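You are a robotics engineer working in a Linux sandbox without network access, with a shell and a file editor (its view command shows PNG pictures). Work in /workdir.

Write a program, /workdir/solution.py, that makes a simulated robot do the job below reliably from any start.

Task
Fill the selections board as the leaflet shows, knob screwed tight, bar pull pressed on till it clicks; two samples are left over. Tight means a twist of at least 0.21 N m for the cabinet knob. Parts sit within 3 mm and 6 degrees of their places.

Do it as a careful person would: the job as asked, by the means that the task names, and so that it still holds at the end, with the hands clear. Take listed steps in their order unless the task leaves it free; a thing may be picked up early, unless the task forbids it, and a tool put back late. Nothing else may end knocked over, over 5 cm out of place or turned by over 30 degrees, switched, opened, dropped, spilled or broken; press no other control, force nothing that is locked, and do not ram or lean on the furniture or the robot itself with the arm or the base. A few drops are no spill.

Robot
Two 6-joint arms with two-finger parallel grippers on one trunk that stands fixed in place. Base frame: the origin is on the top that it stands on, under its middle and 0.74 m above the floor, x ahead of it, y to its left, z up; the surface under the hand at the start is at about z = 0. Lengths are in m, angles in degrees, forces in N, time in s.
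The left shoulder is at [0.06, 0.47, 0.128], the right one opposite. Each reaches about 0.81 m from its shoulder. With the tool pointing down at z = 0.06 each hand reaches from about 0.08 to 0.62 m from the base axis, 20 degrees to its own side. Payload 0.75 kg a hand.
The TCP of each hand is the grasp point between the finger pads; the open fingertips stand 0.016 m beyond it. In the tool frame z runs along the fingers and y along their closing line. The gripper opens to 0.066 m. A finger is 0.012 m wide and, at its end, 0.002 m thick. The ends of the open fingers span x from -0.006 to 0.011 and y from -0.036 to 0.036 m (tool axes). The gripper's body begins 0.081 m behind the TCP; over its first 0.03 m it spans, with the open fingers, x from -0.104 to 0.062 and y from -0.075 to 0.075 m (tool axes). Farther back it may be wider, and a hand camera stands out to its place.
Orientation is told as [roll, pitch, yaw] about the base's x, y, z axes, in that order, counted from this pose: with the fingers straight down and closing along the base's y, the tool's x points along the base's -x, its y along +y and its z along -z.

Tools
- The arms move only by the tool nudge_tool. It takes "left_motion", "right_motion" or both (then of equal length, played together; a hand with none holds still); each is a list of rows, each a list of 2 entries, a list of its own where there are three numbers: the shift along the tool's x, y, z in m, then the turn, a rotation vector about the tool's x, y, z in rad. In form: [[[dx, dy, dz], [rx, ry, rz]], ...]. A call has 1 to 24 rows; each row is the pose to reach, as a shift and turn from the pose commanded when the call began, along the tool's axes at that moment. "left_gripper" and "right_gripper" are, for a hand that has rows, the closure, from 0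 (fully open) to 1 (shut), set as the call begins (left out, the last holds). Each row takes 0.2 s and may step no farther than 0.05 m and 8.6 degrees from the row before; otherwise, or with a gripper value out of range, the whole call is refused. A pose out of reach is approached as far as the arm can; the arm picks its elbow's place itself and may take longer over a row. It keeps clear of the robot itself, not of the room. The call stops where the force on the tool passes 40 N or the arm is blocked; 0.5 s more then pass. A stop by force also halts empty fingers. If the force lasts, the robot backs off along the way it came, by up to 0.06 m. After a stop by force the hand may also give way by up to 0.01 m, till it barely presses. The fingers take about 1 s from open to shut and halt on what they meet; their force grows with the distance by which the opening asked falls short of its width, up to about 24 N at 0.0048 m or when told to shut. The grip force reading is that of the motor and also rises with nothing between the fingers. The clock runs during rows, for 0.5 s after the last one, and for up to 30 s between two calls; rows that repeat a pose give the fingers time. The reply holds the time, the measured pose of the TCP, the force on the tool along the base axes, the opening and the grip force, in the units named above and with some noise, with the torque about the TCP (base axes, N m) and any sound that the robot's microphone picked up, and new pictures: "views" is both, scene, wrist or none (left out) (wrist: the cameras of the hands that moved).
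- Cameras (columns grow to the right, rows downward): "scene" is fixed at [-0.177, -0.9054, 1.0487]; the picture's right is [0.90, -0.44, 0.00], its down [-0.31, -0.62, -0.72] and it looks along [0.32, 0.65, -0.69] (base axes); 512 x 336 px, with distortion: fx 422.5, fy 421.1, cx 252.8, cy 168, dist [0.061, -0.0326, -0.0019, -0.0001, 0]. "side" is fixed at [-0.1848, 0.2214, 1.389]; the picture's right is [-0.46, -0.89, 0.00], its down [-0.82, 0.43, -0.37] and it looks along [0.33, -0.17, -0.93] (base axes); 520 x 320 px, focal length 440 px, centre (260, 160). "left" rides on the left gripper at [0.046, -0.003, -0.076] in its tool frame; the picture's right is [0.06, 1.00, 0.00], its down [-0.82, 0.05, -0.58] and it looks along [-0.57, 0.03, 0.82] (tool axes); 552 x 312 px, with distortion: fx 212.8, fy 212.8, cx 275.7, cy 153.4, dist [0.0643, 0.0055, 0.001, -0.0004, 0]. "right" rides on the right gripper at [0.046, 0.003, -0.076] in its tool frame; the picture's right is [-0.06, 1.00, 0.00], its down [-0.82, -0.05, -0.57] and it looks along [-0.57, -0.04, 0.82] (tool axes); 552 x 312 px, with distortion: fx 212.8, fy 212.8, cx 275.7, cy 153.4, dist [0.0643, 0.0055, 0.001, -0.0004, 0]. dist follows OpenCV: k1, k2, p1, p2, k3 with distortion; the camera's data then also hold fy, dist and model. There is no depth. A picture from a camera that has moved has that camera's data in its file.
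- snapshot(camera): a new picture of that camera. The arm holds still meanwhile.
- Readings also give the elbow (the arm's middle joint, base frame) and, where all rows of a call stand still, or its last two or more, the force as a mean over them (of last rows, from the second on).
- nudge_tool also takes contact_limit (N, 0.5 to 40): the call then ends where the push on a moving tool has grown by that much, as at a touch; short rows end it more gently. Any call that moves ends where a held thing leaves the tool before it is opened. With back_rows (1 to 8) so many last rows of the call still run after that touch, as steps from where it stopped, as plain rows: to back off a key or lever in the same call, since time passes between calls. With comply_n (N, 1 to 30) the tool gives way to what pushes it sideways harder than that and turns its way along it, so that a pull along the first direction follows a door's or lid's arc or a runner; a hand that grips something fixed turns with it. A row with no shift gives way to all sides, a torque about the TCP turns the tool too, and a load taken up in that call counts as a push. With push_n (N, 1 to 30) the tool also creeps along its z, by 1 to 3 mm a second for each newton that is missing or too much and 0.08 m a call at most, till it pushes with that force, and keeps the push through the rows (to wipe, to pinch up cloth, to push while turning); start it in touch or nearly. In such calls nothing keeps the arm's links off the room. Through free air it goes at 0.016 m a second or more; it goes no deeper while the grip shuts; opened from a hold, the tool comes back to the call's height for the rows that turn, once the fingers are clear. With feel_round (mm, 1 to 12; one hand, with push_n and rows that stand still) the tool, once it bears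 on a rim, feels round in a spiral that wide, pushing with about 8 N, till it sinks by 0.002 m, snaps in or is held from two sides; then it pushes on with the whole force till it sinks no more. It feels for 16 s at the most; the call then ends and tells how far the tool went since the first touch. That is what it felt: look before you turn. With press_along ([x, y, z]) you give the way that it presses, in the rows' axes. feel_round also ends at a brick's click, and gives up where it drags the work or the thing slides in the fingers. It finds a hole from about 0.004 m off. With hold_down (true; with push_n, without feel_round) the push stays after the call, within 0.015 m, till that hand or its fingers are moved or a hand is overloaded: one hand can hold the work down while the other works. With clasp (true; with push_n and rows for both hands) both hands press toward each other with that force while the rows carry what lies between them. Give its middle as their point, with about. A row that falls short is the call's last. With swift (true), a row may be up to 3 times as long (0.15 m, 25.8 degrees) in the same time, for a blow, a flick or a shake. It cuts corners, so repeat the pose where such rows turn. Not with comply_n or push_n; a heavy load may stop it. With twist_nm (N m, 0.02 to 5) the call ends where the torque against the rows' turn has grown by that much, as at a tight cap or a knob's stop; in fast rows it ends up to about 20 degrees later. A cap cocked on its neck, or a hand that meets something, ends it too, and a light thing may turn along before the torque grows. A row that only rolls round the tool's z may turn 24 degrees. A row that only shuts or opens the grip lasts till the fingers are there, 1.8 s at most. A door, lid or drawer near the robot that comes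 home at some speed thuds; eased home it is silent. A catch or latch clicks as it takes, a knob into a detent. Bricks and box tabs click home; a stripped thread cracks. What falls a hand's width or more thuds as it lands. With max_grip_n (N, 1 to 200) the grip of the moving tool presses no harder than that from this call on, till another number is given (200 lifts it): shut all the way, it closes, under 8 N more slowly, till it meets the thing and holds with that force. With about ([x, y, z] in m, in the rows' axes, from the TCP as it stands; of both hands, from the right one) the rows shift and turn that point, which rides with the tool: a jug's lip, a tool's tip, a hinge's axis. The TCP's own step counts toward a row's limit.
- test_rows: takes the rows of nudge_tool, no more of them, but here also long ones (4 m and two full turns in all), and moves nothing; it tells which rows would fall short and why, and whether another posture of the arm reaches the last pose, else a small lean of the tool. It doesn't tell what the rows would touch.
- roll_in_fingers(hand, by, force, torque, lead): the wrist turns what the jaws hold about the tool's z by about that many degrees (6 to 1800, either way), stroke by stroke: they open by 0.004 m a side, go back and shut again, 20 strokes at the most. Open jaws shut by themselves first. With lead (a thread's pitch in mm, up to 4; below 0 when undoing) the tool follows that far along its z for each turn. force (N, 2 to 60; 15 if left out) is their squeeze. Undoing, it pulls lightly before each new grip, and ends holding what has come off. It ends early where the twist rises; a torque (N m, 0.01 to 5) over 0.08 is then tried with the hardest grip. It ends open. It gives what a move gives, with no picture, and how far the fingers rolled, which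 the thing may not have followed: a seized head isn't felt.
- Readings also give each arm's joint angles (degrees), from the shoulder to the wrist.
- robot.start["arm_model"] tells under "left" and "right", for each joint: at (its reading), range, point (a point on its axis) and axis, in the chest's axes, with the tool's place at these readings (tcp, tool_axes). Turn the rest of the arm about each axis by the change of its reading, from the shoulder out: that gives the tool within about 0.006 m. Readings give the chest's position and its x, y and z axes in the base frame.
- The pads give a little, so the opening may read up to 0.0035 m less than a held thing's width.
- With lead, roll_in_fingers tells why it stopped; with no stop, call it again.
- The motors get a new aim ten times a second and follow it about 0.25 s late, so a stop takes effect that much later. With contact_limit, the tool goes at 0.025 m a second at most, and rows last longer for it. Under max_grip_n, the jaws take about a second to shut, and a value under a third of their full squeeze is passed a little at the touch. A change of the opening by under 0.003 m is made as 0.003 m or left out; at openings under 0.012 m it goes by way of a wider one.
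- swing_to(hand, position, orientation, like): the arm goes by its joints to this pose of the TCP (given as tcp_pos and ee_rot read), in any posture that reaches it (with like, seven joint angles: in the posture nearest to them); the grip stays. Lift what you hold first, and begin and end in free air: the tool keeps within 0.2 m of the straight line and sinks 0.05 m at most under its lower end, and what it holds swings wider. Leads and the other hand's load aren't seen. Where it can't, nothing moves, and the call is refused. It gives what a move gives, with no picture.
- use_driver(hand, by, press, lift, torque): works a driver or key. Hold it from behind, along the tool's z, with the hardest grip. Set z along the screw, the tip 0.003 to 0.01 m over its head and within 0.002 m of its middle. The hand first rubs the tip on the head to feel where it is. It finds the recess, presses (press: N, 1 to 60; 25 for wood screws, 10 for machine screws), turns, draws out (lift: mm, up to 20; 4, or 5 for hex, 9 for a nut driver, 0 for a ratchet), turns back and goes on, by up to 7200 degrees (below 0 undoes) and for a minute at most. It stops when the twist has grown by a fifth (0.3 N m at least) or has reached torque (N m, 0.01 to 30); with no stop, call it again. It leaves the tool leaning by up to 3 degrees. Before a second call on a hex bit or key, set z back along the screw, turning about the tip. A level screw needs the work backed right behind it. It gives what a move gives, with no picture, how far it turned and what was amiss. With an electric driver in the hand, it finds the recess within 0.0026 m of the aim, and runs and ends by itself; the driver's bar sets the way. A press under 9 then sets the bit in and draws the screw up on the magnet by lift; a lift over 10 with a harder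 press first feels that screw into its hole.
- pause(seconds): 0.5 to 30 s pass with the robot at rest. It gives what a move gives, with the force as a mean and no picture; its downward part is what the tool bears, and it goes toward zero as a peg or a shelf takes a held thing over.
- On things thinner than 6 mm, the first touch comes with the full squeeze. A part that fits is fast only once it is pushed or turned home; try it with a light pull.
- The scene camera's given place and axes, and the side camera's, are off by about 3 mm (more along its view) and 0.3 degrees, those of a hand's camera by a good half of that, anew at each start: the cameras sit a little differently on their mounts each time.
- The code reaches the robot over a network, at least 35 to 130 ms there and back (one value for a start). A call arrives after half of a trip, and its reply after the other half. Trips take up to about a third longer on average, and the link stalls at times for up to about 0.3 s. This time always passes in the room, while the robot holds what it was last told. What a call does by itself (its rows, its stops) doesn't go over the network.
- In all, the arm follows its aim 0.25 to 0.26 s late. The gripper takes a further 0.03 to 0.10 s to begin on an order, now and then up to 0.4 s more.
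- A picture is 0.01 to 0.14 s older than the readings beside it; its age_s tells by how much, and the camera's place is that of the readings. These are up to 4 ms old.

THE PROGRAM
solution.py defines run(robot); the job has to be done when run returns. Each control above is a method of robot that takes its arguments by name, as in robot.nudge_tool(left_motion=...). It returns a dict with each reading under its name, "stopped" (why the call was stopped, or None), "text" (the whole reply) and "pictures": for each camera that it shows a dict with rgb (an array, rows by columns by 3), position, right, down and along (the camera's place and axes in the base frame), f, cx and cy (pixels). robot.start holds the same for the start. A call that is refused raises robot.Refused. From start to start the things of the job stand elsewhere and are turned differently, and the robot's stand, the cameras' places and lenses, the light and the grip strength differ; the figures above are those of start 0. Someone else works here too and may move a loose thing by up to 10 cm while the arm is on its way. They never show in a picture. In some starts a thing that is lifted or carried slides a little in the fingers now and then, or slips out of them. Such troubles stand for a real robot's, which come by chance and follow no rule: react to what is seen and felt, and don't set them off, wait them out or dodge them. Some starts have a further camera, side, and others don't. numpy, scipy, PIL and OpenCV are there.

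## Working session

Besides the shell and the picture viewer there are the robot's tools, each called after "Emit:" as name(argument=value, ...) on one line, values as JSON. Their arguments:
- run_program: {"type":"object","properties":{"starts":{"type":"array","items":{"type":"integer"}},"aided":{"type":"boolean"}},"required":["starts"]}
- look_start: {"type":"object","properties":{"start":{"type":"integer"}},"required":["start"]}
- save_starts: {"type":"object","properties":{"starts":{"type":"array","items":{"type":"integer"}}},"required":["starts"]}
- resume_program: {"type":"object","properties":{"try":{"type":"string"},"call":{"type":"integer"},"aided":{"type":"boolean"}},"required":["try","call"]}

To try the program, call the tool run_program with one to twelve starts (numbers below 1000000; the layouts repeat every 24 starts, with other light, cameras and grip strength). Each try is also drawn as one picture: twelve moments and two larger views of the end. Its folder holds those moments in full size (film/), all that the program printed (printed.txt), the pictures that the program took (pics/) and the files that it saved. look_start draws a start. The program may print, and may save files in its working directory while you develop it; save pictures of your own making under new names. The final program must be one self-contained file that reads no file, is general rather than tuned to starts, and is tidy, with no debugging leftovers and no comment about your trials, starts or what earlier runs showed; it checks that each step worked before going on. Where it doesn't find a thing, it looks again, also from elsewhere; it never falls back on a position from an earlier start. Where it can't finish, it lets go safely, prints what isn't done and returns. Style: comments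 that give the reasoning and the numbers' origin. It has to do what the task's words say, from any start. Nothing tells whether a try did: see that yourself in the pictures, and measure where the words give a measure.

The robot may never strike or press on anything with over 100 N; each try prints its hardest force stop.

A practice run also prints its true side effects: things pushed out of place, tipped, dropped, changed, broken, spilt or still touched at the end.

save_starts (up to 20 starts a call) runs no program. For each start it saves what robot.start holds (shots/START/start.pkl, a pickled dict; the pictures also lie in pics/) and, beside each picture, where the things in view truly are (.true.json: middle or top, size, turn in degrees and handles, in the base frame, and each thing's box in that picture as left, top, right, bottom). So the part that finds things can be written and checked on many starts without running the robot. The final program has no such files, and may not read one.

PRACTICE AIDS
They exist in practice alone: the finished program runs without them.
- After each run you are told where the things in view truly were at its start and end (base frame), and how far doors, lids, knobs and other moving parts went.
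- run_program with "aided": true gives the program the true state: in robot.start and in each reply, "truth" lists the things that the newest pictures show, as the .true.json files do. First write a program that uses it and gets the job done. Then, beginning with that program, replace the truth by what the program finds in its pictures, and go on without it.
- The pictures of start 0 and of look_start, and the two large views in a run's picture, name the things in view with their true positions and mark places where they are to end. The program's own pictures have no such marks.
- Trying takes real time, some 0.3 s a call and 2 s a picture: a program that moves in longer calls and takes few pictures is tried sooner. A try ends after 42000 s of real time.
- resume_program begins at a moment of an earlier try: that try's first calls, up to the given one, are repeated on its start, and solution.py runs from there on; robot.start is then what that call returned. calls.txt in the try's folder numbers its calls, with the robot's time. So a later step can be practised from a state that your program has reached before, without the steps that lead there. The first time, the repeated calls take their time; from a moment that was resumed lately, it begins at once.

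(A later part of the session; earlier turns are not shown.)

```bash
cd /workdir && wc -l src/* && cat dev/mk.sh dev/final.sh dev/sum.sh
```

```text
   137 src/10_geometry.py
   144 src/20_camera.py
    54 src/25_fingers.py
   146 src/30_board.py
   286 src/40_parts.py
   121 src/45_search.py
   106 src/48_scene.py
   287 src/50_hand.py
   270 src/60_plan.py
   535 src/70_job.py
  2086 total
#!/bin/bash
cd /workdir; cat src/[0-8]*.py dev/debug.py "$@" > solution.py; python3 -m py_compile solution.py
#!/bin/bash
cd /workdir; cat src/[0-8]*.py | grep -v '#D$' > solution.py; python3 -m py_compile solution.py
#!/bin/bash
# short digest of debug runs
cd /workdir
for r in runs/$1_start*; do echo "== $r $(grep -c . $r/log.txt)"; grep -E "TROUBLE|!!|MISSING|refused|skips|find board" $r/log.txt | grep -vE "heard: snap|torque grew" | sed -E 's/ +/ /g' | cut -c1-170; echo "tries: $(grep pushed $r/log.txt | awk '{print substr($3,1,4)}' | uniq -c | awk '{printf "%s%s ",$2,$1}') takes: $(grep -c ' take ' $r/log.txt)"; grep twists $r/log.txt | sed -E 's/ +/ /g' | awk '{print "twist n",NF-3,$(NF-1),$NF}'; done
```

```bash
cd /workdir && cat src/10_geometry* src/20_camera* src/25_fingers*
```

```text
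import cv2
import numpy as np
from scipy.spatial.transform import Rotation

MM = 0.001
DEG = np.pi / 180
UP = np.array([0.0, 0.0, 1.0])
TOOL_DOWN = np.diag([-1.0, 1.0, -1.0])  # the tool's axes at roll = pitch = yaw = 0


# --------------------------------------------------------------------------------------
# Geometry. A pose is a 4 x 4 matrix; most helpers also take stacks of them.
# --------------------------------------------------------------------------------------
def pose(position=(0, 0, 0), rotation=np.eye(3)):
    position, rotation = np.asarray(position, float), np.asarray(rotation, float)
    out = np.zeros(np.broadcast_shapes(position.shape[:-1], rotation.shape[:-2]) + (4, 4))
    out[..., :3, :3], out[..., :3, 3], out[..., 3, 3] = rotation, position, 1
    return out


def inverse(T):
    back = np.swapaxes(T[..., :3, :3], -1, -2)
    return pose(-(back @ T[..., :3, 3:])[..., 0], back)


def apply(T, points):
    return points @ np.swapaxes(T[..., :3, :3], -1, -2) + T[..., None, :3, 3]


def turn(axis, angle):
    """Rotation about axis 0, 1 or 2."""
    c, s = np.cos(angle), np.sin(angle)
    i, j = (axis + 1) % 3, (axis + 2) % 3
    out = np.zeros(np.shape(angle) + (3, 3))
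    out[..., axis, axis] = 1
    out[..., i, i], out[..., i, j], out[..., j, i], out[..., j, j] = c, -s, s, c
    return out


def rotation_of(vector):
    return Rotation.from_rotvec(vector).as_matrix()


def vector_of(rotation):
    return Rotation.from_matrix(rotation).as_rotvec()


def moved(T, step, pivot=None):
    """T shifted by step[:3] and turned by step[3:] about pivot, all in the outer frame."""
    step = np.asarray(step, float)
    pivot = T[:3, 3] if pivot is None else pivot
    spin = rotation_of(step[..., 3:])
    return pose(pivot + spin @ (T[:3, 3] - pivot) + step[..., :3], spin @ T[:3, :3])


def shifted(T, shift):
    return pose(T[:3, 3] + shift, T[:3, :3])


def difference(A, B):
    """The step for which moved(B, step) is A."""
    spin = A[..., :3, :3] @ np.swapaxes(B[..., :3, :3], -1, -2)
    return np.concatenate([A[..., :3, 3] - B[..., :3, 3], vector_of(spin)], axis=-1)


def flat_pose(x, y, z, yaw):
    return pose(np.stack(np.broadcast_arrays(x, y, z), axis=-1), turn(2, yaw))


def yaw_of(T):
    return np.arctan2(T[1, 0], T[0, 0])


def tool_axes(yaw, lean=0.0):
    """Fingers down, yawed, then leaning toward the side that the hand's camera looks to."""
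    return turn(2, yaw) @ turn(1, -lean) @ TOOL_DOWN


def wrap(angle, period=2 * np.pi):
    return (angle + period / 2) % period - period / 2


def unit(v):
    return v / (np.linalg.norm(v, axis=-1, keepdims=True) + 1e-12)


class Chain:
    """Closed-form kinematics of one arm: turret, two links in a plane, spherical wrist."""

    MOVING = [0, 1, 3, 4, 5, 6]  # the third of the seven listed joints is a dummy

    def __init__(self, start, side):
        model = start["arm_model"][side]
        points = np.array(model["point"])
        upper = points[3] - points[1]
        self.mirror = np.sign(model["axis"][0][2])
        self.shoulder = points[1] + start["chest position"]
        self.upper = np.linalg.norm(upper)
        self.fore = np.linalg.norm(points[5] - points[3])
        self.hand = np.linalg.norm(model["tcp"] - points[5])
        self.limits = np.array(model["range"])[self.MOVING] * DEG
        # The elbow stands a little ahead of the line that the shoulder's reading tells.
        outward = turn(2, self.mirror * model["at"][0] * DEG)[:, 0]
        self.bend = np.arctan2(upper @ outward, upper[2]) - model["at"][1] * DEG

    def forward(self, q):
        q = np.moveaxis(np.asarray(q, float), -1, 0)
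        turret = turn(2, self.mirror * q[0])
        upper = turret @ turn(1, q[1] + self.bend)
        fore = turret @ turn(1, q[1] + q[2])
        tool = fore @ turn(2, self.mirror * q[3]) @ turn(1, q[4]) @ turn(2, self.mirror * q[5])
        return pose(self.shoulder + self.upper * upper[..., 2] + self.fore * fore[..., 2]
                    + self.hand * tool[..., 2], tool)

    def joints(self, T):
        """Joint angles with the elbow up and the wrist bent down; NaN where out of reach."""
        wrist = T[..., :3, 3] - self.hand * T[..., :3, 2] - self.shoulder
        out, up = np.hypot(wrist[..., 0], wrist[..., 1]), wrist[..., 2]
        azimuth = np.arctan2(wrist[..., 1], wrist[..., 0])
        cosine = (out**2 + up**2 - self.upper**2 - self.fore**2) / (2 * self.upper * self.fore)
        elbow = np.arccos(np.where(abs(cosine) <= 1, cosine, np.nan))
        lift = np.arctan2(out, up) - np.arctan2(self.fore * np.sin(elbow),
                                                self.upper + self.fore * np.cos(elbow))
        rest = turn(1, -lift - elbow) @ turn(2, -azimuth) @ T[..., :3, :3]
        return np.stack([self.mirror * azimuth, lift - self.bend, elbow + self.bend,
                         self.mirror * np.arctan2(rest[..., 1, 2], rest[..., 0, 2]),
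                         np.arccos(np.clip(rest[..., 2, 2], -1, 1)),
                         self.mirror * np.arctan2(rest[..., 2, 1], -rest[..., 2, 0])], axis=-1)

    def margin(self, q):
        """How far the joints are from their limits, a straight elbow and a straight wrist."""
        low, high = self.limits.T.copy()
        low[2], low[4] = self.bend + 8 * DEG, 15 * DEG
        low[3], high[3] = -100 * DEG, 100 * DEG
        return np.nan_to_num(np.minimum(q - low, high - q).min(axis=-1), nan=-1.0)


# --------------------------------------------------------------------------------------
# Pictures, and fitting the edges of a known shape to them
# --------------------------------------------------------------------------------------
def sample(image, uv):
    """Bilinear look-up at pixel positions of shape (rows, columns, 2)."""
    uv = np.clip(uv, -1e4, 1e4).astype(np.float32)
    return cv2.remap(image, uv[..., 0], uv[..., 1], cv2.INTER_LINEAR,
                     borderMode=cv2.BORDER_REPLICATE)


class View:
    """One picture with its lens, the camera's pose and the pixels that the fingers hide."""

    def __init__(self, picture):
        self.rgb = np.asarray(picture["rgb"])
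        axes = np.array([picture["right"], picture["down"], picture["along"]], float).T
        self.read = pose(picture["position"], Rotation.from_matrix(axes).as_matrix())
        self.pose = self.read
        self.focal = np.array([picture["f"], picture.get("fy", picture["f"])], float)
        self.centre = np.array([picture["cx"], picture["cy"]], float)
        self.dist = np.array(picture.get("dist", np.zeros(5)), float)
        self.hidden = np.zeros(self.rgb.shape[:2], np.uint8)

    def logs(self):
        """Log brightness, warmth (red over blue) and greenness: shade changes only the first."""
        r, g, b = np.moveaxis(np.log(self.rgb.astype(np.float32) + 6), -1, 0)
        return np.dstack([(r + g + b) / 3, r - b, g - (r + b) / 2])

    def pixels(self, local):
        """Pixel positions of points in the camera's frame."""
        xy = np.clip(local[..., :2] / np.maximum(local[..., 2:], 1e-4), -2.5, 2.5)
        x, y = xy[..., 0], xy[..., 1]
        k1, k2, p1, p2, k3 = self.dist
        r = x * x + y * y
        gain = 1 + r * (k1 + r * (k2 + r * k3))
        return self.centre + self.focal * np.stack(
            [x * gain + 2 * p1 * x * y + p2 * (r + 2 * x * x),
             y * gain + 2 * p2 * x * y + p1 * (r + 2 * y * y)], axis=-1)

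    def project(self, points):
        return self.pixels((points - self.pose[:3, 3]) @ self.pose[:3, :3])

    def clear(self, uv, border=3):
        """Which pixel positions are in the picture and not behind a finger."""
        rows, columns = self.hidden.shape
        u, v = uv[..., 0], uv[..., 1]
        inside = (u > border) & (u < columns - 1 - border) & (v > border) & (v < rows - 1 - border)
        return inside & (self.hidden[np.clip(v, 0, rows - 1).astype(int),
                                     np.clip(u, 0, columns - 1).astype(int)] == 0)

    def normals(self, T, edges):
        """Pixels of the edges of a body at T in the camera's frame, and their normals."""
        local = apply(T, edges.points)
        uv = self.pixels(local)
        along = self.pixels(local + 0.1 * MM * edges.tangents @ T[:3, :3].T) - uv
        across = self.pixels(local + 0.1 * MM * edges.outward @ T[:3, :3].T) - uv
        normal = unit(along[:, ::-1] * [1, -1])
        return uv, normal * np.sign((normal * across).sum(axis=1, keepdims=True))


class Edges:
    """Points on a body's edges, each with the edge's direction, a side and a label."""

    def __init__(self, points, tangents, outward, labels=0):
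        self.points = np.asarray(points, float)
        self.tangents = np.broadcast_to(tangents, self.points.shape)
        self.outward = np.broadcast_to(outward, self.points.shape)
        self.labels = np.broadcast_to(labels, len(self.points))

    def __len__(self):
        return len(self.points)

    def __getitem__(self, keep):
        return Edges(self.points[keep], self.tangents[keep], self.outward[keep], self.labels[keep])

    @staticmethod
    def joined(parts):
        return Edges(*(np.concatenate([getattr(part, name) for part in parts])
                       for name in ("points", "tangents", "outward", "labels")))


def rectangle(length, width):
    return np.array([[-1, -1], [1, -1], [1, 1], [-1, 1]]) * [length / 2, width / 2]


def regular(across, corners):
    """A regular polygon, anticlockwise, with one flat facing x."""
    angles = (np.arange(corners) + 0.5) * 2 * np.pi / corners
    return across / 2 / np.cos(np.pi / corners) * np.c_[np.cos(angles), np.sin(angles)]


def rim(polygon, z, spacing, side=1, label=0):
    """Edges round a level polygon; side -1 makes them face inward."""
    parts = []
    for a, b in zip(polygon, np.roll(polygon, -1, axis=0)):
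        length = np.linalg.norm(b - a)
        count = max(1, int(length / spacing))
        tangent = np.r_[(b - a) / length, 0]
        along = (np.arange(count) + 0.5) / count * length
        parts.append(Edges(np.r_[a, z] + along[:, None] * tangent, tangent,
                           side * np.cross(tangent, UP), label))
    return Edges.joined(parts)


def profiles(image, uv, normal, reach):
    """The image across each edge point, every quarter pixel, averaged along the edge."""
    steps = np.arange(-reach - 0.75, reach + 0.76, 0.25)
    line = uv[:, None] + steps[None, :, None] * normal[:, None]
    along = (normal[:, ::-1] * [1, -1])[:, None]
    values = sum(sample(image, line + k * along) for k in (-1, 0, 1)) / 3
    return steps[3:-3], values[:, 6:] - values[:, :-6]


def nearest_peak(steps, strength, reach):
    """Offset and height of the best peak in each row, near ones preferred."""
    middle = strength[:, 1:-1]
    peak = (middle >= strength[:, :-2]) & (middle > strength[:, 2:])
    best = np.argmax(np.where(peak, middle * np.exp(-0.6 * (steps[1:-1] / reach) ** 2), -9), axis=1)
    rows = np.arange(len(best))
    a, b, c = (strength[rows, best + k] for k in range(3))
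    fraction = np.clip(0.5 * (a - c) / np.minimum(a - 2 * b + c, -1e-9), -1, 1)
    return steps[best + 1] + 0.25 * fraction, np.where(peak[rows, best], b, 0)


def slopes(function, size):
    """Value and Jacobian at zero of a function that takes a stack of steps."""
    values = function(np.vstack([np.zeros(size), 1e-6 * np.eye(size)]))
    return values[0], (values[1:] - values[0]).T / 1e-6


def evolve(score, spread, rounds, first=3000, later=600):
    """Population search for the step with the best score(steps, round)."""
    random = np.random.default_rng(0)
    steps = random.normal(size=(first, len(spread))) * spread
    steps[0] = 0
    for number in range(rounds):
        prior = 0.003 * ((steps / spread) ** 2).sum(axis=1)
        elite = steps[np.argsort(prior - score(steps, number))[:40]]
        a, b, c = elite[random.integers(len(elite), size=(3, later))]
        noise = random.normal(size=a.shape) * spread * 0.05 * 0.8**number
        steps = np.vstack([elite, a + 0.45 * (b - c) + noise])
    return elite[0]


# --------------------------------------------------------------------------------------
# The fingers as their own camera sees them
# --------------------------------------------------------------------------------------
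OPEN = 66 * MM
TIP = 16 * MM  # how far the fingertips stand beyond the TCP

# One finger's outline in the tool's frame, y counted from its pad: a point on the outer
# ridge, the near and the far corner of the tip, and a point on the far inner edge.
FINGER = np.array([[15.9, 21, -23.4], [8.9, 0.1, 16.2], [-1.3, -0.1, 15.9], [-20.9, 5.45, -38.4]]) * MM


def finger_outlines(width):
    return [(FINGER + [0, width / 2, 0]) * [1, side, 1] for side in (-1, 1)]


def finger_mask(view, mount, width):
    """The pixels hidden by the fingers and by the round feet that they stand on."""
    mask = np.zeros(view.rgb.shape[:2], np.uint8)
    for side, outline in zip((-1, 1), finger_outlines(width)):
        ridge, near, far, inner = view.pixels(apply(inverse(mount), outline))
        foot = view.pixels(apply(inverse(mount), np.array(
            [[24 * MM, side * (width / 2 + y), -41.5 * MM] for y in (8 * MM, 20 * MM)])))
        down = far + 3 * (inner - far)
        for corners in ([near + 5 * (ridge - near), near, far, down],
                        [foot[0] + 20 * (foot[1] - foot[0]), foot[0], down]):
            polygon = np.array(corners + [down + [side * 2000, 0]])
            cv2.fillPoly(mask, [np.round(polygon).astype(np.int32)], 1)
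    return cv2.dilate(mask, np.ones((5, 5), np.uint8))


def fit_fingers(view, mount, width):
    """The camera's mount shifted so that the fingers' outlines fit, and the share that does."""
    parts = []
    for side, (ridge, near, far, inner) in zip((-1, 1), finger_outlines(width)):
        for a, b, outward, count in ((near, ridge, [1, 0, 1], 30), (near, far, [0, -side, 0], 8),
                                     (far, inner, [0, -side, 0], 30)):
            along = np.linspace(0.15, 0.85, count)[:, None]
            parts.append(Edges(a + along * (b - a), unit(b - a), outward))
    edges = Edges.joined(parts)
    bright = np.sqrt(view.rgb.astype(np.float32).mean(axis=2))
    for reach in (12, 8, 4, 2, 2):
        uv, normal = view.normals(inverse(mount), edges)
        offset, height = nearest_peak(*profiles(bright, uv, normal, reach), reach)
        found = uv + offset[:, None] * normal
        for number in range(4):
            miss, jacobian = slopes(lambda steps: ((view.pixels(
                (edges.points - mount[:3, 3] - steps[:, None]) @ mount[:3, :3]) - found)
                * normal).sum(axis=-1), 3)
            weight = np.clip(height, 0, 2) / (1 + (miss / (reach * 0.5**number)) ** 2) + 1e-6
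            mount = shifted(mount, -np.linalg.solve(jacobian.T @ (jacobian * weight[:, None]),
                                                    jacobian.T @ (weight * miss)))
    return mount, np.mean((abs(miss) < 0.5) & (height > 0.5))
```

```bash
cd /workdir && cat src/30_board* src/40_parts*
```

```text
# --------------------------------------------------------------------------------------
# The board. Its frame has the origin on the table under its middle, x toward the leaflet
# and y to the left. The figures were measured by triangulation from hand-camera pictures.
# --------------------------------------------------------------------------------------
BOARD_SIZE = (219 * MM, 348.6 * MM)
BOARD_TOP, RECESS_FLOOR = 18 * MM, 12 * MM
DOOR_MIDDLE, DOOR_SIZE, DOOR_TOP = np.array([40, -103]) * MM, (113.7 * MM, 115.6 * MM), 30 * MM
STUD, STUD_FOOT, STUD_TOP = np.array([40, -95]) * MM, 24.5 * MM, 45 * MM
PINS, PIN_TOP = np.array([40, -146]) * MM, 39.5 * MM  # midway between the two pins
LABELS = np.array([[-28, 100], [-28, 0], [-28, -103], [-99.1, 100], [-99.1, -72]]) * MM
LABEL_SHAPE = rectangle(11.4 * MM, 56.3 * MM)

# Which sample goes into which recess, in the order of the leaflet's steps 2 to 5.
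RECESSES = {
    "oak": ((40, 135), rectangle(111 * MM, 46.9 * MM)),
    "walnut": ((40, 68), rectangle(111 * MM, 46.9 * MM)),
    "marble": ((72, 0), rectangle(45.9 * MM, 45.9 * MM)),
    "granite": ((8, 0), rectangle(45.9 * MM, 45.9 * MM)),
    "teal": ((-68, 135), regular(42.8 * MM, 6)),
    "orange": ((-68, 68), regular(42.8 * MM, 6)),
    "green": ((-68, -12), regular(38.7 * MM, 28)),
    "blue": ((-68, -72), regular(38.7 * MM, 28)),
    "yellow": ((-68, -132), regular(38.7 * MM, 28)),
}
RECESS_RIMS = {name: np.array(at) * MM + shape for name, (at, shape) in RECESSES.items()}
DOOR_RIM = DOOR_MIDDLE + rectangle(*DOOR_SIZE)
DOOR_PANEL = STUD + rectangle(49.8 * MM, 39.8 * MM)

# Every edge faces its brighter side. The label tells recesses (their number), outlines
# that show only against what lies behind them (-2) and the rest (-1).
BOARD_EDGES = Edges.joined(
    [rim(shape, BOARD_TOP, 4 * MM, 1, number) for number, shape in enumerate(RECESS_RIMS.values())]
    + [rim(at + LABEL_SHAPE, BOARD_TOP, 4 * MM, -1, -1) for at in LABELS]
    + [rim(DOOR_PANEL, DOOR_TOP, 4 * MM, 1, -1), rim(DOOR_RIM, DOOR_TOP, 5 * MM, -1, -2),
       rim(rectangle(*BOARD_SIZE), BOARD_TOP, 7 * MM, 1, -2)])


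def board_edges(eye, blockers):
    """The edges that can be seen from eye, past these (body, pose) pairs; all in the board's frame."""
    edges = BOARD_EDGES
    points, sight = edges.points, eye - edges.points
    low = points[:, 2] < DOOR_TOP - MM
    facing = (sight * edges.outward).sum(axis=1) * np.where(low, 1, -1) > 0
    crossing = points + sight * ((DOOR_TOP - points[:, 2]) / sight[:, 2])[:, None]
    hidden = low & (abs(crossing[:, :2] - DOOR_MIDDLE) < np.add(DOOR_SIZE, 3 * MM) / 2).all(1)
    for body, T in blockers:
        local = apply(inverse(T), np.vstack([eye, points]))
        hidden |= body.pierced(local[1:], local[0], False, 2 * MM)
    return edges[~(hidden | facing & (edges.labels == -2))]


def fit_board(view, camera, spread, pivot, blockers=()):
    """The camera's pose in the board's frame that lays the board's edges on the picture.

    The search begins at camera, which may be off by spread (shift, and turn about pivot).
    Returns the pose, its information matrix and the share of the edge points found."""
    edges = board_edges(camera[:3, 3], blockers)
    bright = view.logs()[..., 0].copy()
    uv, normal = view.normals(inverse(camera), edges)
    seen = view.clear(uv)
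    if seen.sum() < 25:
        return camera, None, 0.0
    every = 1 + seen.sum() // 200
    points, normal = edges.points[seen][::every], normal[seen][::every]
    doubt = view.focal[0] * max(spread[3:].max(), spread[0] / np.linalg.norm(camera[:3, 3] - pivot))
    blurs = [blur for blur in (5, 5, 4, 3, 3, 2, 2, 1.5, 1.5, 1, 1) if blur < 1.5 + doubt / 2]
    gradients = {}
    for blur in set(blurs):
        smooth = cv2.GaussianBlur(bright, (0, 0), blur)
        free = cv2.dilate(view.hidden, np.ones((int(2 * blur) + 1,) * 2, np.uint8)) == 0
        gradients[blur] = np.dstack([cv2.Sobel(smooth, cv2.CV_32F, 1 - k, k, scale=blur / 8) * free
                                     for k in (0, 1)])

    def score(steps, number):
        uv = view.pixels(apply(inverse(moved(camera, steps, pivot)), points))
        rise = (sample(gradients[blurs[number]], uv) * normal).sum(axis=-1)
        return np.tanh(rise / 0.05).mean(axis=1)

    def misses(cameras):
        return ((view.pixels(apply(inverse(cameras), points)) - found) * normal).sum(axis=-1)

    step = evolve(score, spread, len(blurs), *((6000, 1200) if spread[3] > DEG else (1000, 300)))
    for reach in (3, 2, 2, 2):
        uv, normal = view.normals(inverse(moved(camera, step, pivot)), edges)
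        seen = view.clear(uv)
        if seen.sum() < 25:
            return camera, None, 0.0
        points, uv, normal = edges.points[seen], uv[seen], normal[seen]
        offset, height = nearest_peak(*profiles(bright, uv, normal, reach), reach)
        found = uv + offset[:, None] * normal
        trust = np.clip(height / 0.12, 0, 1) * (height > 0.03)
        for _ in range(3):
            miss, jacobian = slopes(lambda steps: misses(moved(camera, step + steps, pivot)), 6)
            weight = trust / (1 + (miss / (0.2 * reach)) ** 2)
            step = step - np.linalg.solve(jacobian.T @ (jacobian * weight[:, None]) + np.diag(spread**-2),
                                          jacobian.T @ (weight * miss) + step / spread**2)
    camera = moved(camera, step, pivot)
    miss, jacobian = slopes(lambda steps: misses(moved(camera, steps)), 6)
    # Neighbouring edge points err together, hence 0.5 px where a single one gives 0.2 px.
    information = jacobian.T @ (jacobian * weight[:, None]) / 0.5**2 + 100 * np.eye(6)
    return camera, information, np.mean((abs(miss) < 0.7) & (trust > 0.2))


def board_template(pixel):
    """Brightness and warmth of the board from above, against those of the table."""
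    half = int(0.23 / pixel)
    image = np.zeros((2 * half + 1, 2 * half + 1, 2), np.float32)

    def paint(polygon, value):
        cv2.fillPoly(image, [np.round((polygon[:, ::-1] / pixel + half) * 16).astype(np.int32)],
                     value, shift=4)

    paint(rectangle(*BOARD_SIZE), (-0.35, -0.4))
    for shape in RECESS_RIMS.values():
        paint(shape, (-0.55, -0.4))
    for shape in [DOOR_RIM] + [at + LABEL_SHAPE for at in LABELS]:
        paint(shape, (0.1, -0.15))
    return image


def locate_board(view, base):
    """A first guess of the board's pose, ahead of base: match its plan with the picture laid flat."""
    pixel = 4 * MM
    xs, ys = np.arange(-0.1, 0.7, pixel), np.arange(-0.48, 0.48, pixel)
    uv = view.project(apply(base, np.stack(np.broadcast_arrays(xs[:, None], ys, BOARD_TOP), axis=-1)))
    seen = view.clear(uv).astype(np.float32)[..., None]

    def band(image, weight):
        def mean(blur):
            total = cv2.GaussianBlur(weight, (0, 0), blur)[..., None] + 1e-3
            return cv2.GaussianBlur(image * weight, (0, 0), blur) / total
        return np.clip((mean(1.2) - mean(7)) * np.float32([1, 2]), -0.3, 0.3) * weight

    flat = band(sample(view.logs(), uv)[..., :2], seen)
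    plan = board_template(pixel)
    plan = band(plan, np.ones_like(plan[..., :1]))
    half, best = len(plan) // 2, (-np.inf, None)
    for yaw in range(-40, 41, 4):
        spin = cv2.getRotationMatrix2D((half, half), yaw, 1)
        match = cv2.matchTemplate(flat, cv2.warpAffine(plan, spin, plan.shape[:2]), cv2.TM_CCORR)
        row, column = np.unravel_index(match.argmax(), match.shape)
        if match.max() > best[0]:
            best = match.max(), flat_pose(xs[row + half], ys[column + half], 0, yaw * DEG)
    return base @ best[1]


# --------------------------------------------------------------------------------------
# The parts: their colours and shapes, and fitting them to pictures
# --------------------------------------------------------------------------------------
# Mean and spread of log brightness, warmth and greenness, each against the table's own.
# Taken that way they hold for every camera and light. Shade makes the first spread wide.
COLOURS = {
    "table": ((-0.15, 0.01, 0.0), (0.3, 0.04, 0.012)),
    "board": ((-0.4, -0.25, -0.05), (0.3, 0.04, 0.015)),
    "other": ((-0.5, 0.0, 0.0), (1.0, 0.5, 0.15)),
    "oak": ((-0.33, 0.41, 0.03), (0.22, 0.08, 0.02)),
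    "walnut": ((-0.95, 0.31, -0.05), (0.22, 0.08, 0.02)),
    "marble": ((0.0, -0.14, -0.04), (0.22, 0.04, 0.012)),
    "granite": ((-1.35, -0.1, -0.06), (0.35, 0.09, 0.025)),
    "ash": ((-0.5, -0.12, -0.04), (0.18, 0.04, 0.012)),
    "teal": ((-0.58, -0.72, 0.21), (0.25, 0.15, 0.05)),
    "orange": ((-0.47, 0.68, -0.08), (0.25, 0.13, 0.025)),
    "green": ((-0.5, -0.08, 0.18), (0.25, 0.05, 0.025)),
    "blue": ((-0.85, -0.72, -0.1), (0.3, 0.1, 0.025)),
    "yellow": ((-0.35, 0.74, 0.25), (0.22, 0.09, 0.025)),
    "pink": ((-0.33, 0.17, -0.19), (0.22, 0.07, 0.025)),
    "brass": ((-0.6, 0.7, 0.16), (0.4, 0.12, 0.025)),
}


def table_colour(views):
    """The logs of the table's colour, from the pictures' steep looks at the board's surroundings."""
    grid = np.mgrid[-0.16:0.16:0.01, -0.35:0.35:0.01, 0:1].reshape(3, -1).T
    grid = grid[(abs(grid[:, :2]) > np.array(BOARD_SIZE) / 2 + 15 * MM).any(axis=1)]
    values = []
    for view in views:
        uv = view.project(grid)
        steep = view.clear(uv) & (unit(view.pose[:3, 3] - grid)[:, 2] > 0.6)
        values.append(sample(view.logs(), uv[None])[0][steep])
    return np.median(np.concatenate(values), axis=0)


def read_colours(view, table):
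    """Give a view the chance of each colour at each pixel, and channels for finding edges."""
    logs = cv2.GaussianBlur(view.logs(), (0, 0), 0.7) - np.float32(table)
    fits = {}
    for name, (mean, spread) in COLOURS.items():
        distance = (((logs - np.float32(mean)) / np.float32(spread)) ** 2).sum(axis=-1)
        fits[name] = (1 + distance / 5) ** -4 / np.float32(np.prod(spread))
    total = sum(fits.values())
    # Glare pales the glossy parts, brass can look like oak, and yellow in shade like brass.
    passes_for = {"teal": {"other": 0.7}, "orange": {"other": 0.5}, "yellow": {"brass": 0.5},
                  "brass": {"oak": 0.7, "other": 0.4}}
    view.chances = {name: (fit + sum(share * fits[kin] for kin, share in passes_for.get(name, {}).items()))
                    / total for name, fit in fits.items()}
    r, g, b = np.moveaxis(view.rgb.astype(np.float32) / np.float32(np.exp(table[0])), -1, 0)
    view.opponents = np.dstack([(r + g + b) / 3, 1.5 * (r - b), 2 * g - r - b])


class Body:
    """A union of convex pieces, each given by rings of corners, anticlockwise, from below."""

    def __init__(self, *pieces, spacing=2.5 * MM):
        self.pieces = [grid.reshape(-1, 3) for grid in pieces]
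        self.corners = np.concatenate(self.pieces)
        self.low, self.high = self.corners.min(axis=0), self.corners.max(axis=0)
        self.middle = (self.low + self.high) / 2
        self.radius = np.linalg.norm(self.corners - self.middle, axis=1).max()
        rows, self.planes = [], []
        for grid, corners in zip(pieces, self.pieces):
            ahead = np.roll(grid, -1, axis=1)
            walls = unit(np.cross(ahead[1:] - grid[1:], grid[1:] - grid[:-1]))
            cap = np.broadcast_to(UP, walls[:1].shape)
            faces = np.concatenate([-cap, walls, cap])
            level = (grid, ahead, faces[:-1], faces[1:])
            rising = (grid[:-1], grid[1:], np.roll(walls, 1, axis=1), walls)
            for group in (level, rising):
                for a, b, one, other in zip(*(x.reshape(-1, 3) for x in group)):
                    count = max(1, int(np.linalg.norm((b - a) / spacing)))
                    rows += [(a + (k + 0.5) / count * (b - a), unit(b - a), one, other)
                             for k in range(count)]
            normals = np.vstack([-UP, walls.reshape(-1, 3), UP])
            self.planes.append((normals, (corners @ normals.T).max(axis=0)))
        # Points along all edges, each with the edge's direction and the two faces that meet there.
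        self.points, self.tangents, self.one, self.other = np.array(rows).transpose(1, 0, 2)

    def distances(self, points):
        """How far each point is from the body, a little less off its corners; below zero inside."""
        return np.min([(points @ normals.T - offsets).max(axis=-1) for normals, offsets in self.planes], axis=0)

    def pierced(self, points, eye, beyond, margin=-0.2 * MM):
        """Whether the sight lines to points meet a piece before them, or (beyond) anywhere."""
        hit = np.zeros(len(points), bool)
        for normals, offsets in self.planes:
            gap, rate = offsets + margin - normals @ eye, (points - eye) @ normals.T + 1e-12
            enter = np.where(rate < 0, gap / rate, 0).max(axis=1)
            leave = np.where(rate > 0, gap / rate, np.inf if beyond else 1).min(axis=1)
            hit |= enter < leave
        return hit

    def edges(self, eye):
        """The outline (label 1) and the sharp creases (label 0) as seen from eye."""
        sight = eye - self.points
        one, other = (sight * self.one).sum(axis=1) > 0, (sight * self.other).sum(axis=1) > 0
        outline = (one != other) & ~self.pierced(self.points, eye, True)
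        crease = (one & other & ((self.one * self.other).sum(axis=1) < 0.9)
                  & ~self.pierced(self.points, eye, False))
        across = unit(np.cross(self.tangents, sight))
        across *= np.sign((across * (self.one + self.other)).sum(axis=1, keepdims=True))
        return Edges(self.points, self.tangents, across, outline.astype(int))[outline | crease]

    def tops(self, eye, up, gap):
        """Points gap inside the rims of the upturned faces that are seen from eye."""
        face, beside = np.vstack([self.one, self.other]), np.vstack([self.other, self.one])
        points = np.vstack([self.points, self.points])
        cosine = (face * beside).sum(axis=1, keepdims=True)
        keep = ((face @ up > 0.8) & ((unit(eye - points) * face).sum(axis=1) > 0.2)
                & (cosine[:, 0] < 0.9))
        points = (points - gap * unit(beside - cosine * face))[keep]
        return points[~self.pierced(points, eye, False)]


def stack(*rings):
    """A piece of a body from (polygon, height) pairs."""
    return np.array([np.c_[polygon, np.full(len(polygon), z)] for polygon, z in rings])


def prism(polygon, height, foot=0.0):
    return stack((polygon, foot), (polygon, height))


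def bevelled(polygon, height, bevel, foot=0.0):
    """A prism with its upper and lower edges bevelled; the polygon's corners must be alike."""
    sides = unit(np.roll(polygon, -1, axis=0) - polygon)
    before = np.roll(sides, 1, axis=0)
    inner = polygon + bevel * unit(sides - before) / np.sqrt((1 + sides[0] @ before[0]) / 2)
    return stack((inner, foot), (polygon, foot + bevel), (polygon, height - bevel), (inner, height))


def disc(diameter):
    return regular(diameter, 32)


class Part:
    """A loose thing. Its frame is that of its seated attitude, the origin under its middle."""

    def __init__(self, name, colour, body, period, width, rests=(pose(),)):
        self.name, self.colour, self.body = name, colour, body
        self.period = period  # the turn about z after which it looks the same; 0 if round
        self.width = width  # between the fingers
        self.rests = rests  # the ways in which it can lie on a level top
        self.height = body.high[2]
        self.pose = None  # where it was last seen
        self.seated = False

    def off(self, T, seat):
        """At T, how far its highest corner is above where it belongs, and its middle beside that."""
        gaps = apply(T, self.body.corners) - apply(seat, self.body.corners)
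        return gaps[:, 2].max(), np.linalg.norm(gaps.mean(axis=0)[:2])

    def twins(self):
        """The turns that leave it the same, for a round part in steps of 15 degrees."""
        return flat_pose(0, 0, 0, np.arange(0, 2 * np.pi - 1e-6, self.period or 15 * DEG))


POST = 32 * MM  # from the pull's middle to each of its posts


def make_parts():
    # The bevels are those with which fits of seated parts come out at their true height.
    slab = Body(bevelled(rectangle(110 * MM, 46 * MM), 19 * MM, 0.4 * MM))
    square = Body(bevelled(rectangle(45 * MM, 45 * MM), 20 * MM, 0.8 * MM))
    hexagon = Body(bevelled(regular(42 * MM, 6), 18 * MM, 0.8 * MM))
    puck = Body(bevelled(disc(38 * MM), 18 * MM, 1.2 * MM))
    plate = Body(prism(disc(34 * MM), 10 * MM))
    head = [(disc(across * MM), z * MM) for across, z in ((30, 15.5), (32, 17.5), (32, 25.6), (26.3, 29))]
    knob = Body(prism(disc(17.2 * MM), 16 * MM), stack(*head))
    pull = Body(bevelled(rectangle(100 * MM, 12.2 * MM), 33 * MM, 1.1 * MM, 20.2 * MM),
                *(prism(rectangle(12.8 * MM, 12.8 * MM) + [x, 0], 22 * MM) for x in (-POST, POST)),
                spacing=np.array([2.5, 0.7, 2.5]) * MM)  # its short ends have to count in a fit, too
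    on_its_side = pose([0, 16.5 * MM, 6.5 * MM], turn(0, 90 * DEG))
    parts = ([Part(name, name, slab, 180 * DEG, 46 * MM) for name in ("oak", "walnut", "ash")]
             + [Part(name, name, square, 90 * DEG, 45 * MM) for name in ("marble", "granite")]
             + [Part(name, name, hexagon, 60 * DEG, 42 * MM) for name in ("teal", "orange")]
             + [Part(name, name, puck, 0, 38 * MM) for name in ("green", "blue", "yellow", "pink")]
             + [Part("backplate", "brass", plate, 0, 34 * MM), Part("knob", "brass", knob, 0, 32 * MM),
                Part("pull", "brass", pull, 180 * DEG, 13 * MM, (pose(), on_its_side))])
    return {part.name: part for part in parts}


def stepped(T, frame, steps):
    """T after steps that are told in, and turn about the origin of, frame."""
    return frame @ moved(pose(), steps) @ inverse(frame) @ T


def seen_edges(part, view, T):
    return part.body.edges(apply(inverse(T), view.pose[None, :3, 3])[0])


def colour_scores(part, views, T, poses):
    """For poses near T: is the part's colour just inside its top and not just outside its outline?

    The sides don't count: they lie in shade or mirror the table."""
    sums, counts, sizes = np.zeros((2, len(poses))), np.zeros((2, len(poses))), np.zeros((2, 1))
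    for view in views:
        eye = apply(inverse(T), view.pose[None, :3, 3])[0]
        gap = 2.2 * np.linalg.norm(eye) / view.focal[0]  # 2.2 px clear an edge's blur
        edges = part.body.edges(eye)
        outside = (edges.points + gap * edges.outward)[edges.labels == 1]
        for k, points in enumerate((part.body.tops(eye, T[2, :3], gap), outside)):
            if len(points):
                uv = view.pixels(apply(inverse(view.pose) @ poses, points))
                clear = view.clear(uv)
                sums[k] += (sample(view.chances[part.colour], uv) * clear).sum(axis=1)
                counts[k] += clear.sum(axis=1)
                sizes[k] += len(points)
    inner, outer = sums / np.maximum(counts, 1)
    return (inner - outer) * np.minimum(counts / (0.25 * sizes + 1), 1).prod(axis=0)


def edge_scores(part, views, T, poses):
    """For poses near T, from 0 to 1: how much do the pictures change across the part's edges?"""
    sums, counts = np.zeros((2, len(poses)))
    for view in views:
        edges = seen_edges(part, view, T)
        _, normal = view.normals(inverse(view.pose) @ T, edges)
        uv = view.pixels(apply(inverse(view.pose) @ poses, edges.points))
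        rise = np.linalg.norm(sample(view.opponents, uv + 0.6 * normal)
                              - sample(view.opponents, uv - 0.6 * normal), axis=-1)
        sums += (view.clear(uv) * rise / (rise + 0.08)).sum(axis=1)
        counts += view.clear(uv).sum(axis=1)
    return sums / np.maximum(counts, 25)


def edge_and_colour_scores(part, views, T, poses):
    return edge_scores(part, views, T, poses) + 0.3 * colour_scores(part, views, T, poses)


def search_edges(part, views, T, frame, spread):
    """The pose within about spread of T at which the part's edges and colour show best."""
    free = np.eye(6)[np.asarray(spread) > 0]
    step = evolve(lambda steps, _: edge_and_colour_scores(part, views, T, stepped(T, frame, steps @ free)),
                  free @ spread, 5, 1500, 300)
    return stepped(T, frame, step @ free)


def match_colour(part, views, T, frame, spread, rounds=5):
    """The pose within about spread of T whose outline best rings the part's colour."""
    free = np.eye(6)[np.asarray(spread) > 0]
    step = evolve(lambda steps, _: colour_scores(part, views, T, stepped(T, frame, steps @ free)),
                  free @ spread, rounds, 100 * len(free), 40 * len(free))
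    T = stepped(T, frame, step @ free)
    return T, colour_scores(part, views, T, T[None])[0]


def match_edges(part, views, T, frame, spread, start=None, sunk=-1.0, creases=False):
    """The pose within about spread of T that fits the pictures' edges, sought from start.

    With it comes the share of its outline, and of its creases if asked, that lies on an edge.
    The part's edges up to the height sunk are taken to be hidden in a recess."""
    spread = np.maximum(spread, 1e-7)
    step = np.zeros(6) if start is None else difference(inverse(frame) @ start @ inverse(T) @ frame, pose())
    for reach in (3, 2.5, 2, 1.5):
        now, matches = stepped(T, frame, step), []
        for view in views:
            edges = seen_edges(part, view, now)
            uv, normal = view.normals(inverse(view.pose) @ now, edges)
            seen = view.clear(uv) & (edges.points[:, 2] > sunk)
            if seen.any():
                steps, rise = profiles(view.opponents, uv[seen], normal[seen], reach)
                offset, height = nearest_peak(steps, np.linalg.norm(rise, axis=-1), reach)
                matches.append((view, edges[seen], uv[seen] + offset[:, None] * normal[seen],
                                normal[seen], np.clip(height / 0.1, 0, 1) * (height > 0.035)))
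        if not matches:
            return T, 0.0
        trust = np.concatenate([match[4] for match in matches])
        counted = creases | (np.concatenate([match[1].labels for match in matches]) == 1)

        def misses(steps):
            poses = stepped(T, frame, step + steps)
            return np.hstack([((view.pixels(apply(inverse(view.pose) @ poses, edges.points)) - found)
                               * normal).sum(axis=-1) for view, edges, found, normal, _ in matches])

        for _ in range(3):
            miss, jacobian = slopes(misses, 6)
            weight = trust / (1 + (miss / (0.35 * reach)) ** 2)
            step = step - np.linalg.solve(jacobian.T @ (jacobian * weight[:, None]) + np.diag(spread**-2),
                                          jacobian.T @ (weight * miss) + step / spread**2)
        share = ((abs(miss) < 0.9) & (trust > 0) & counted).sum() / max(counted.sum(), 25)
    return stepped(T, frame, step), share
```

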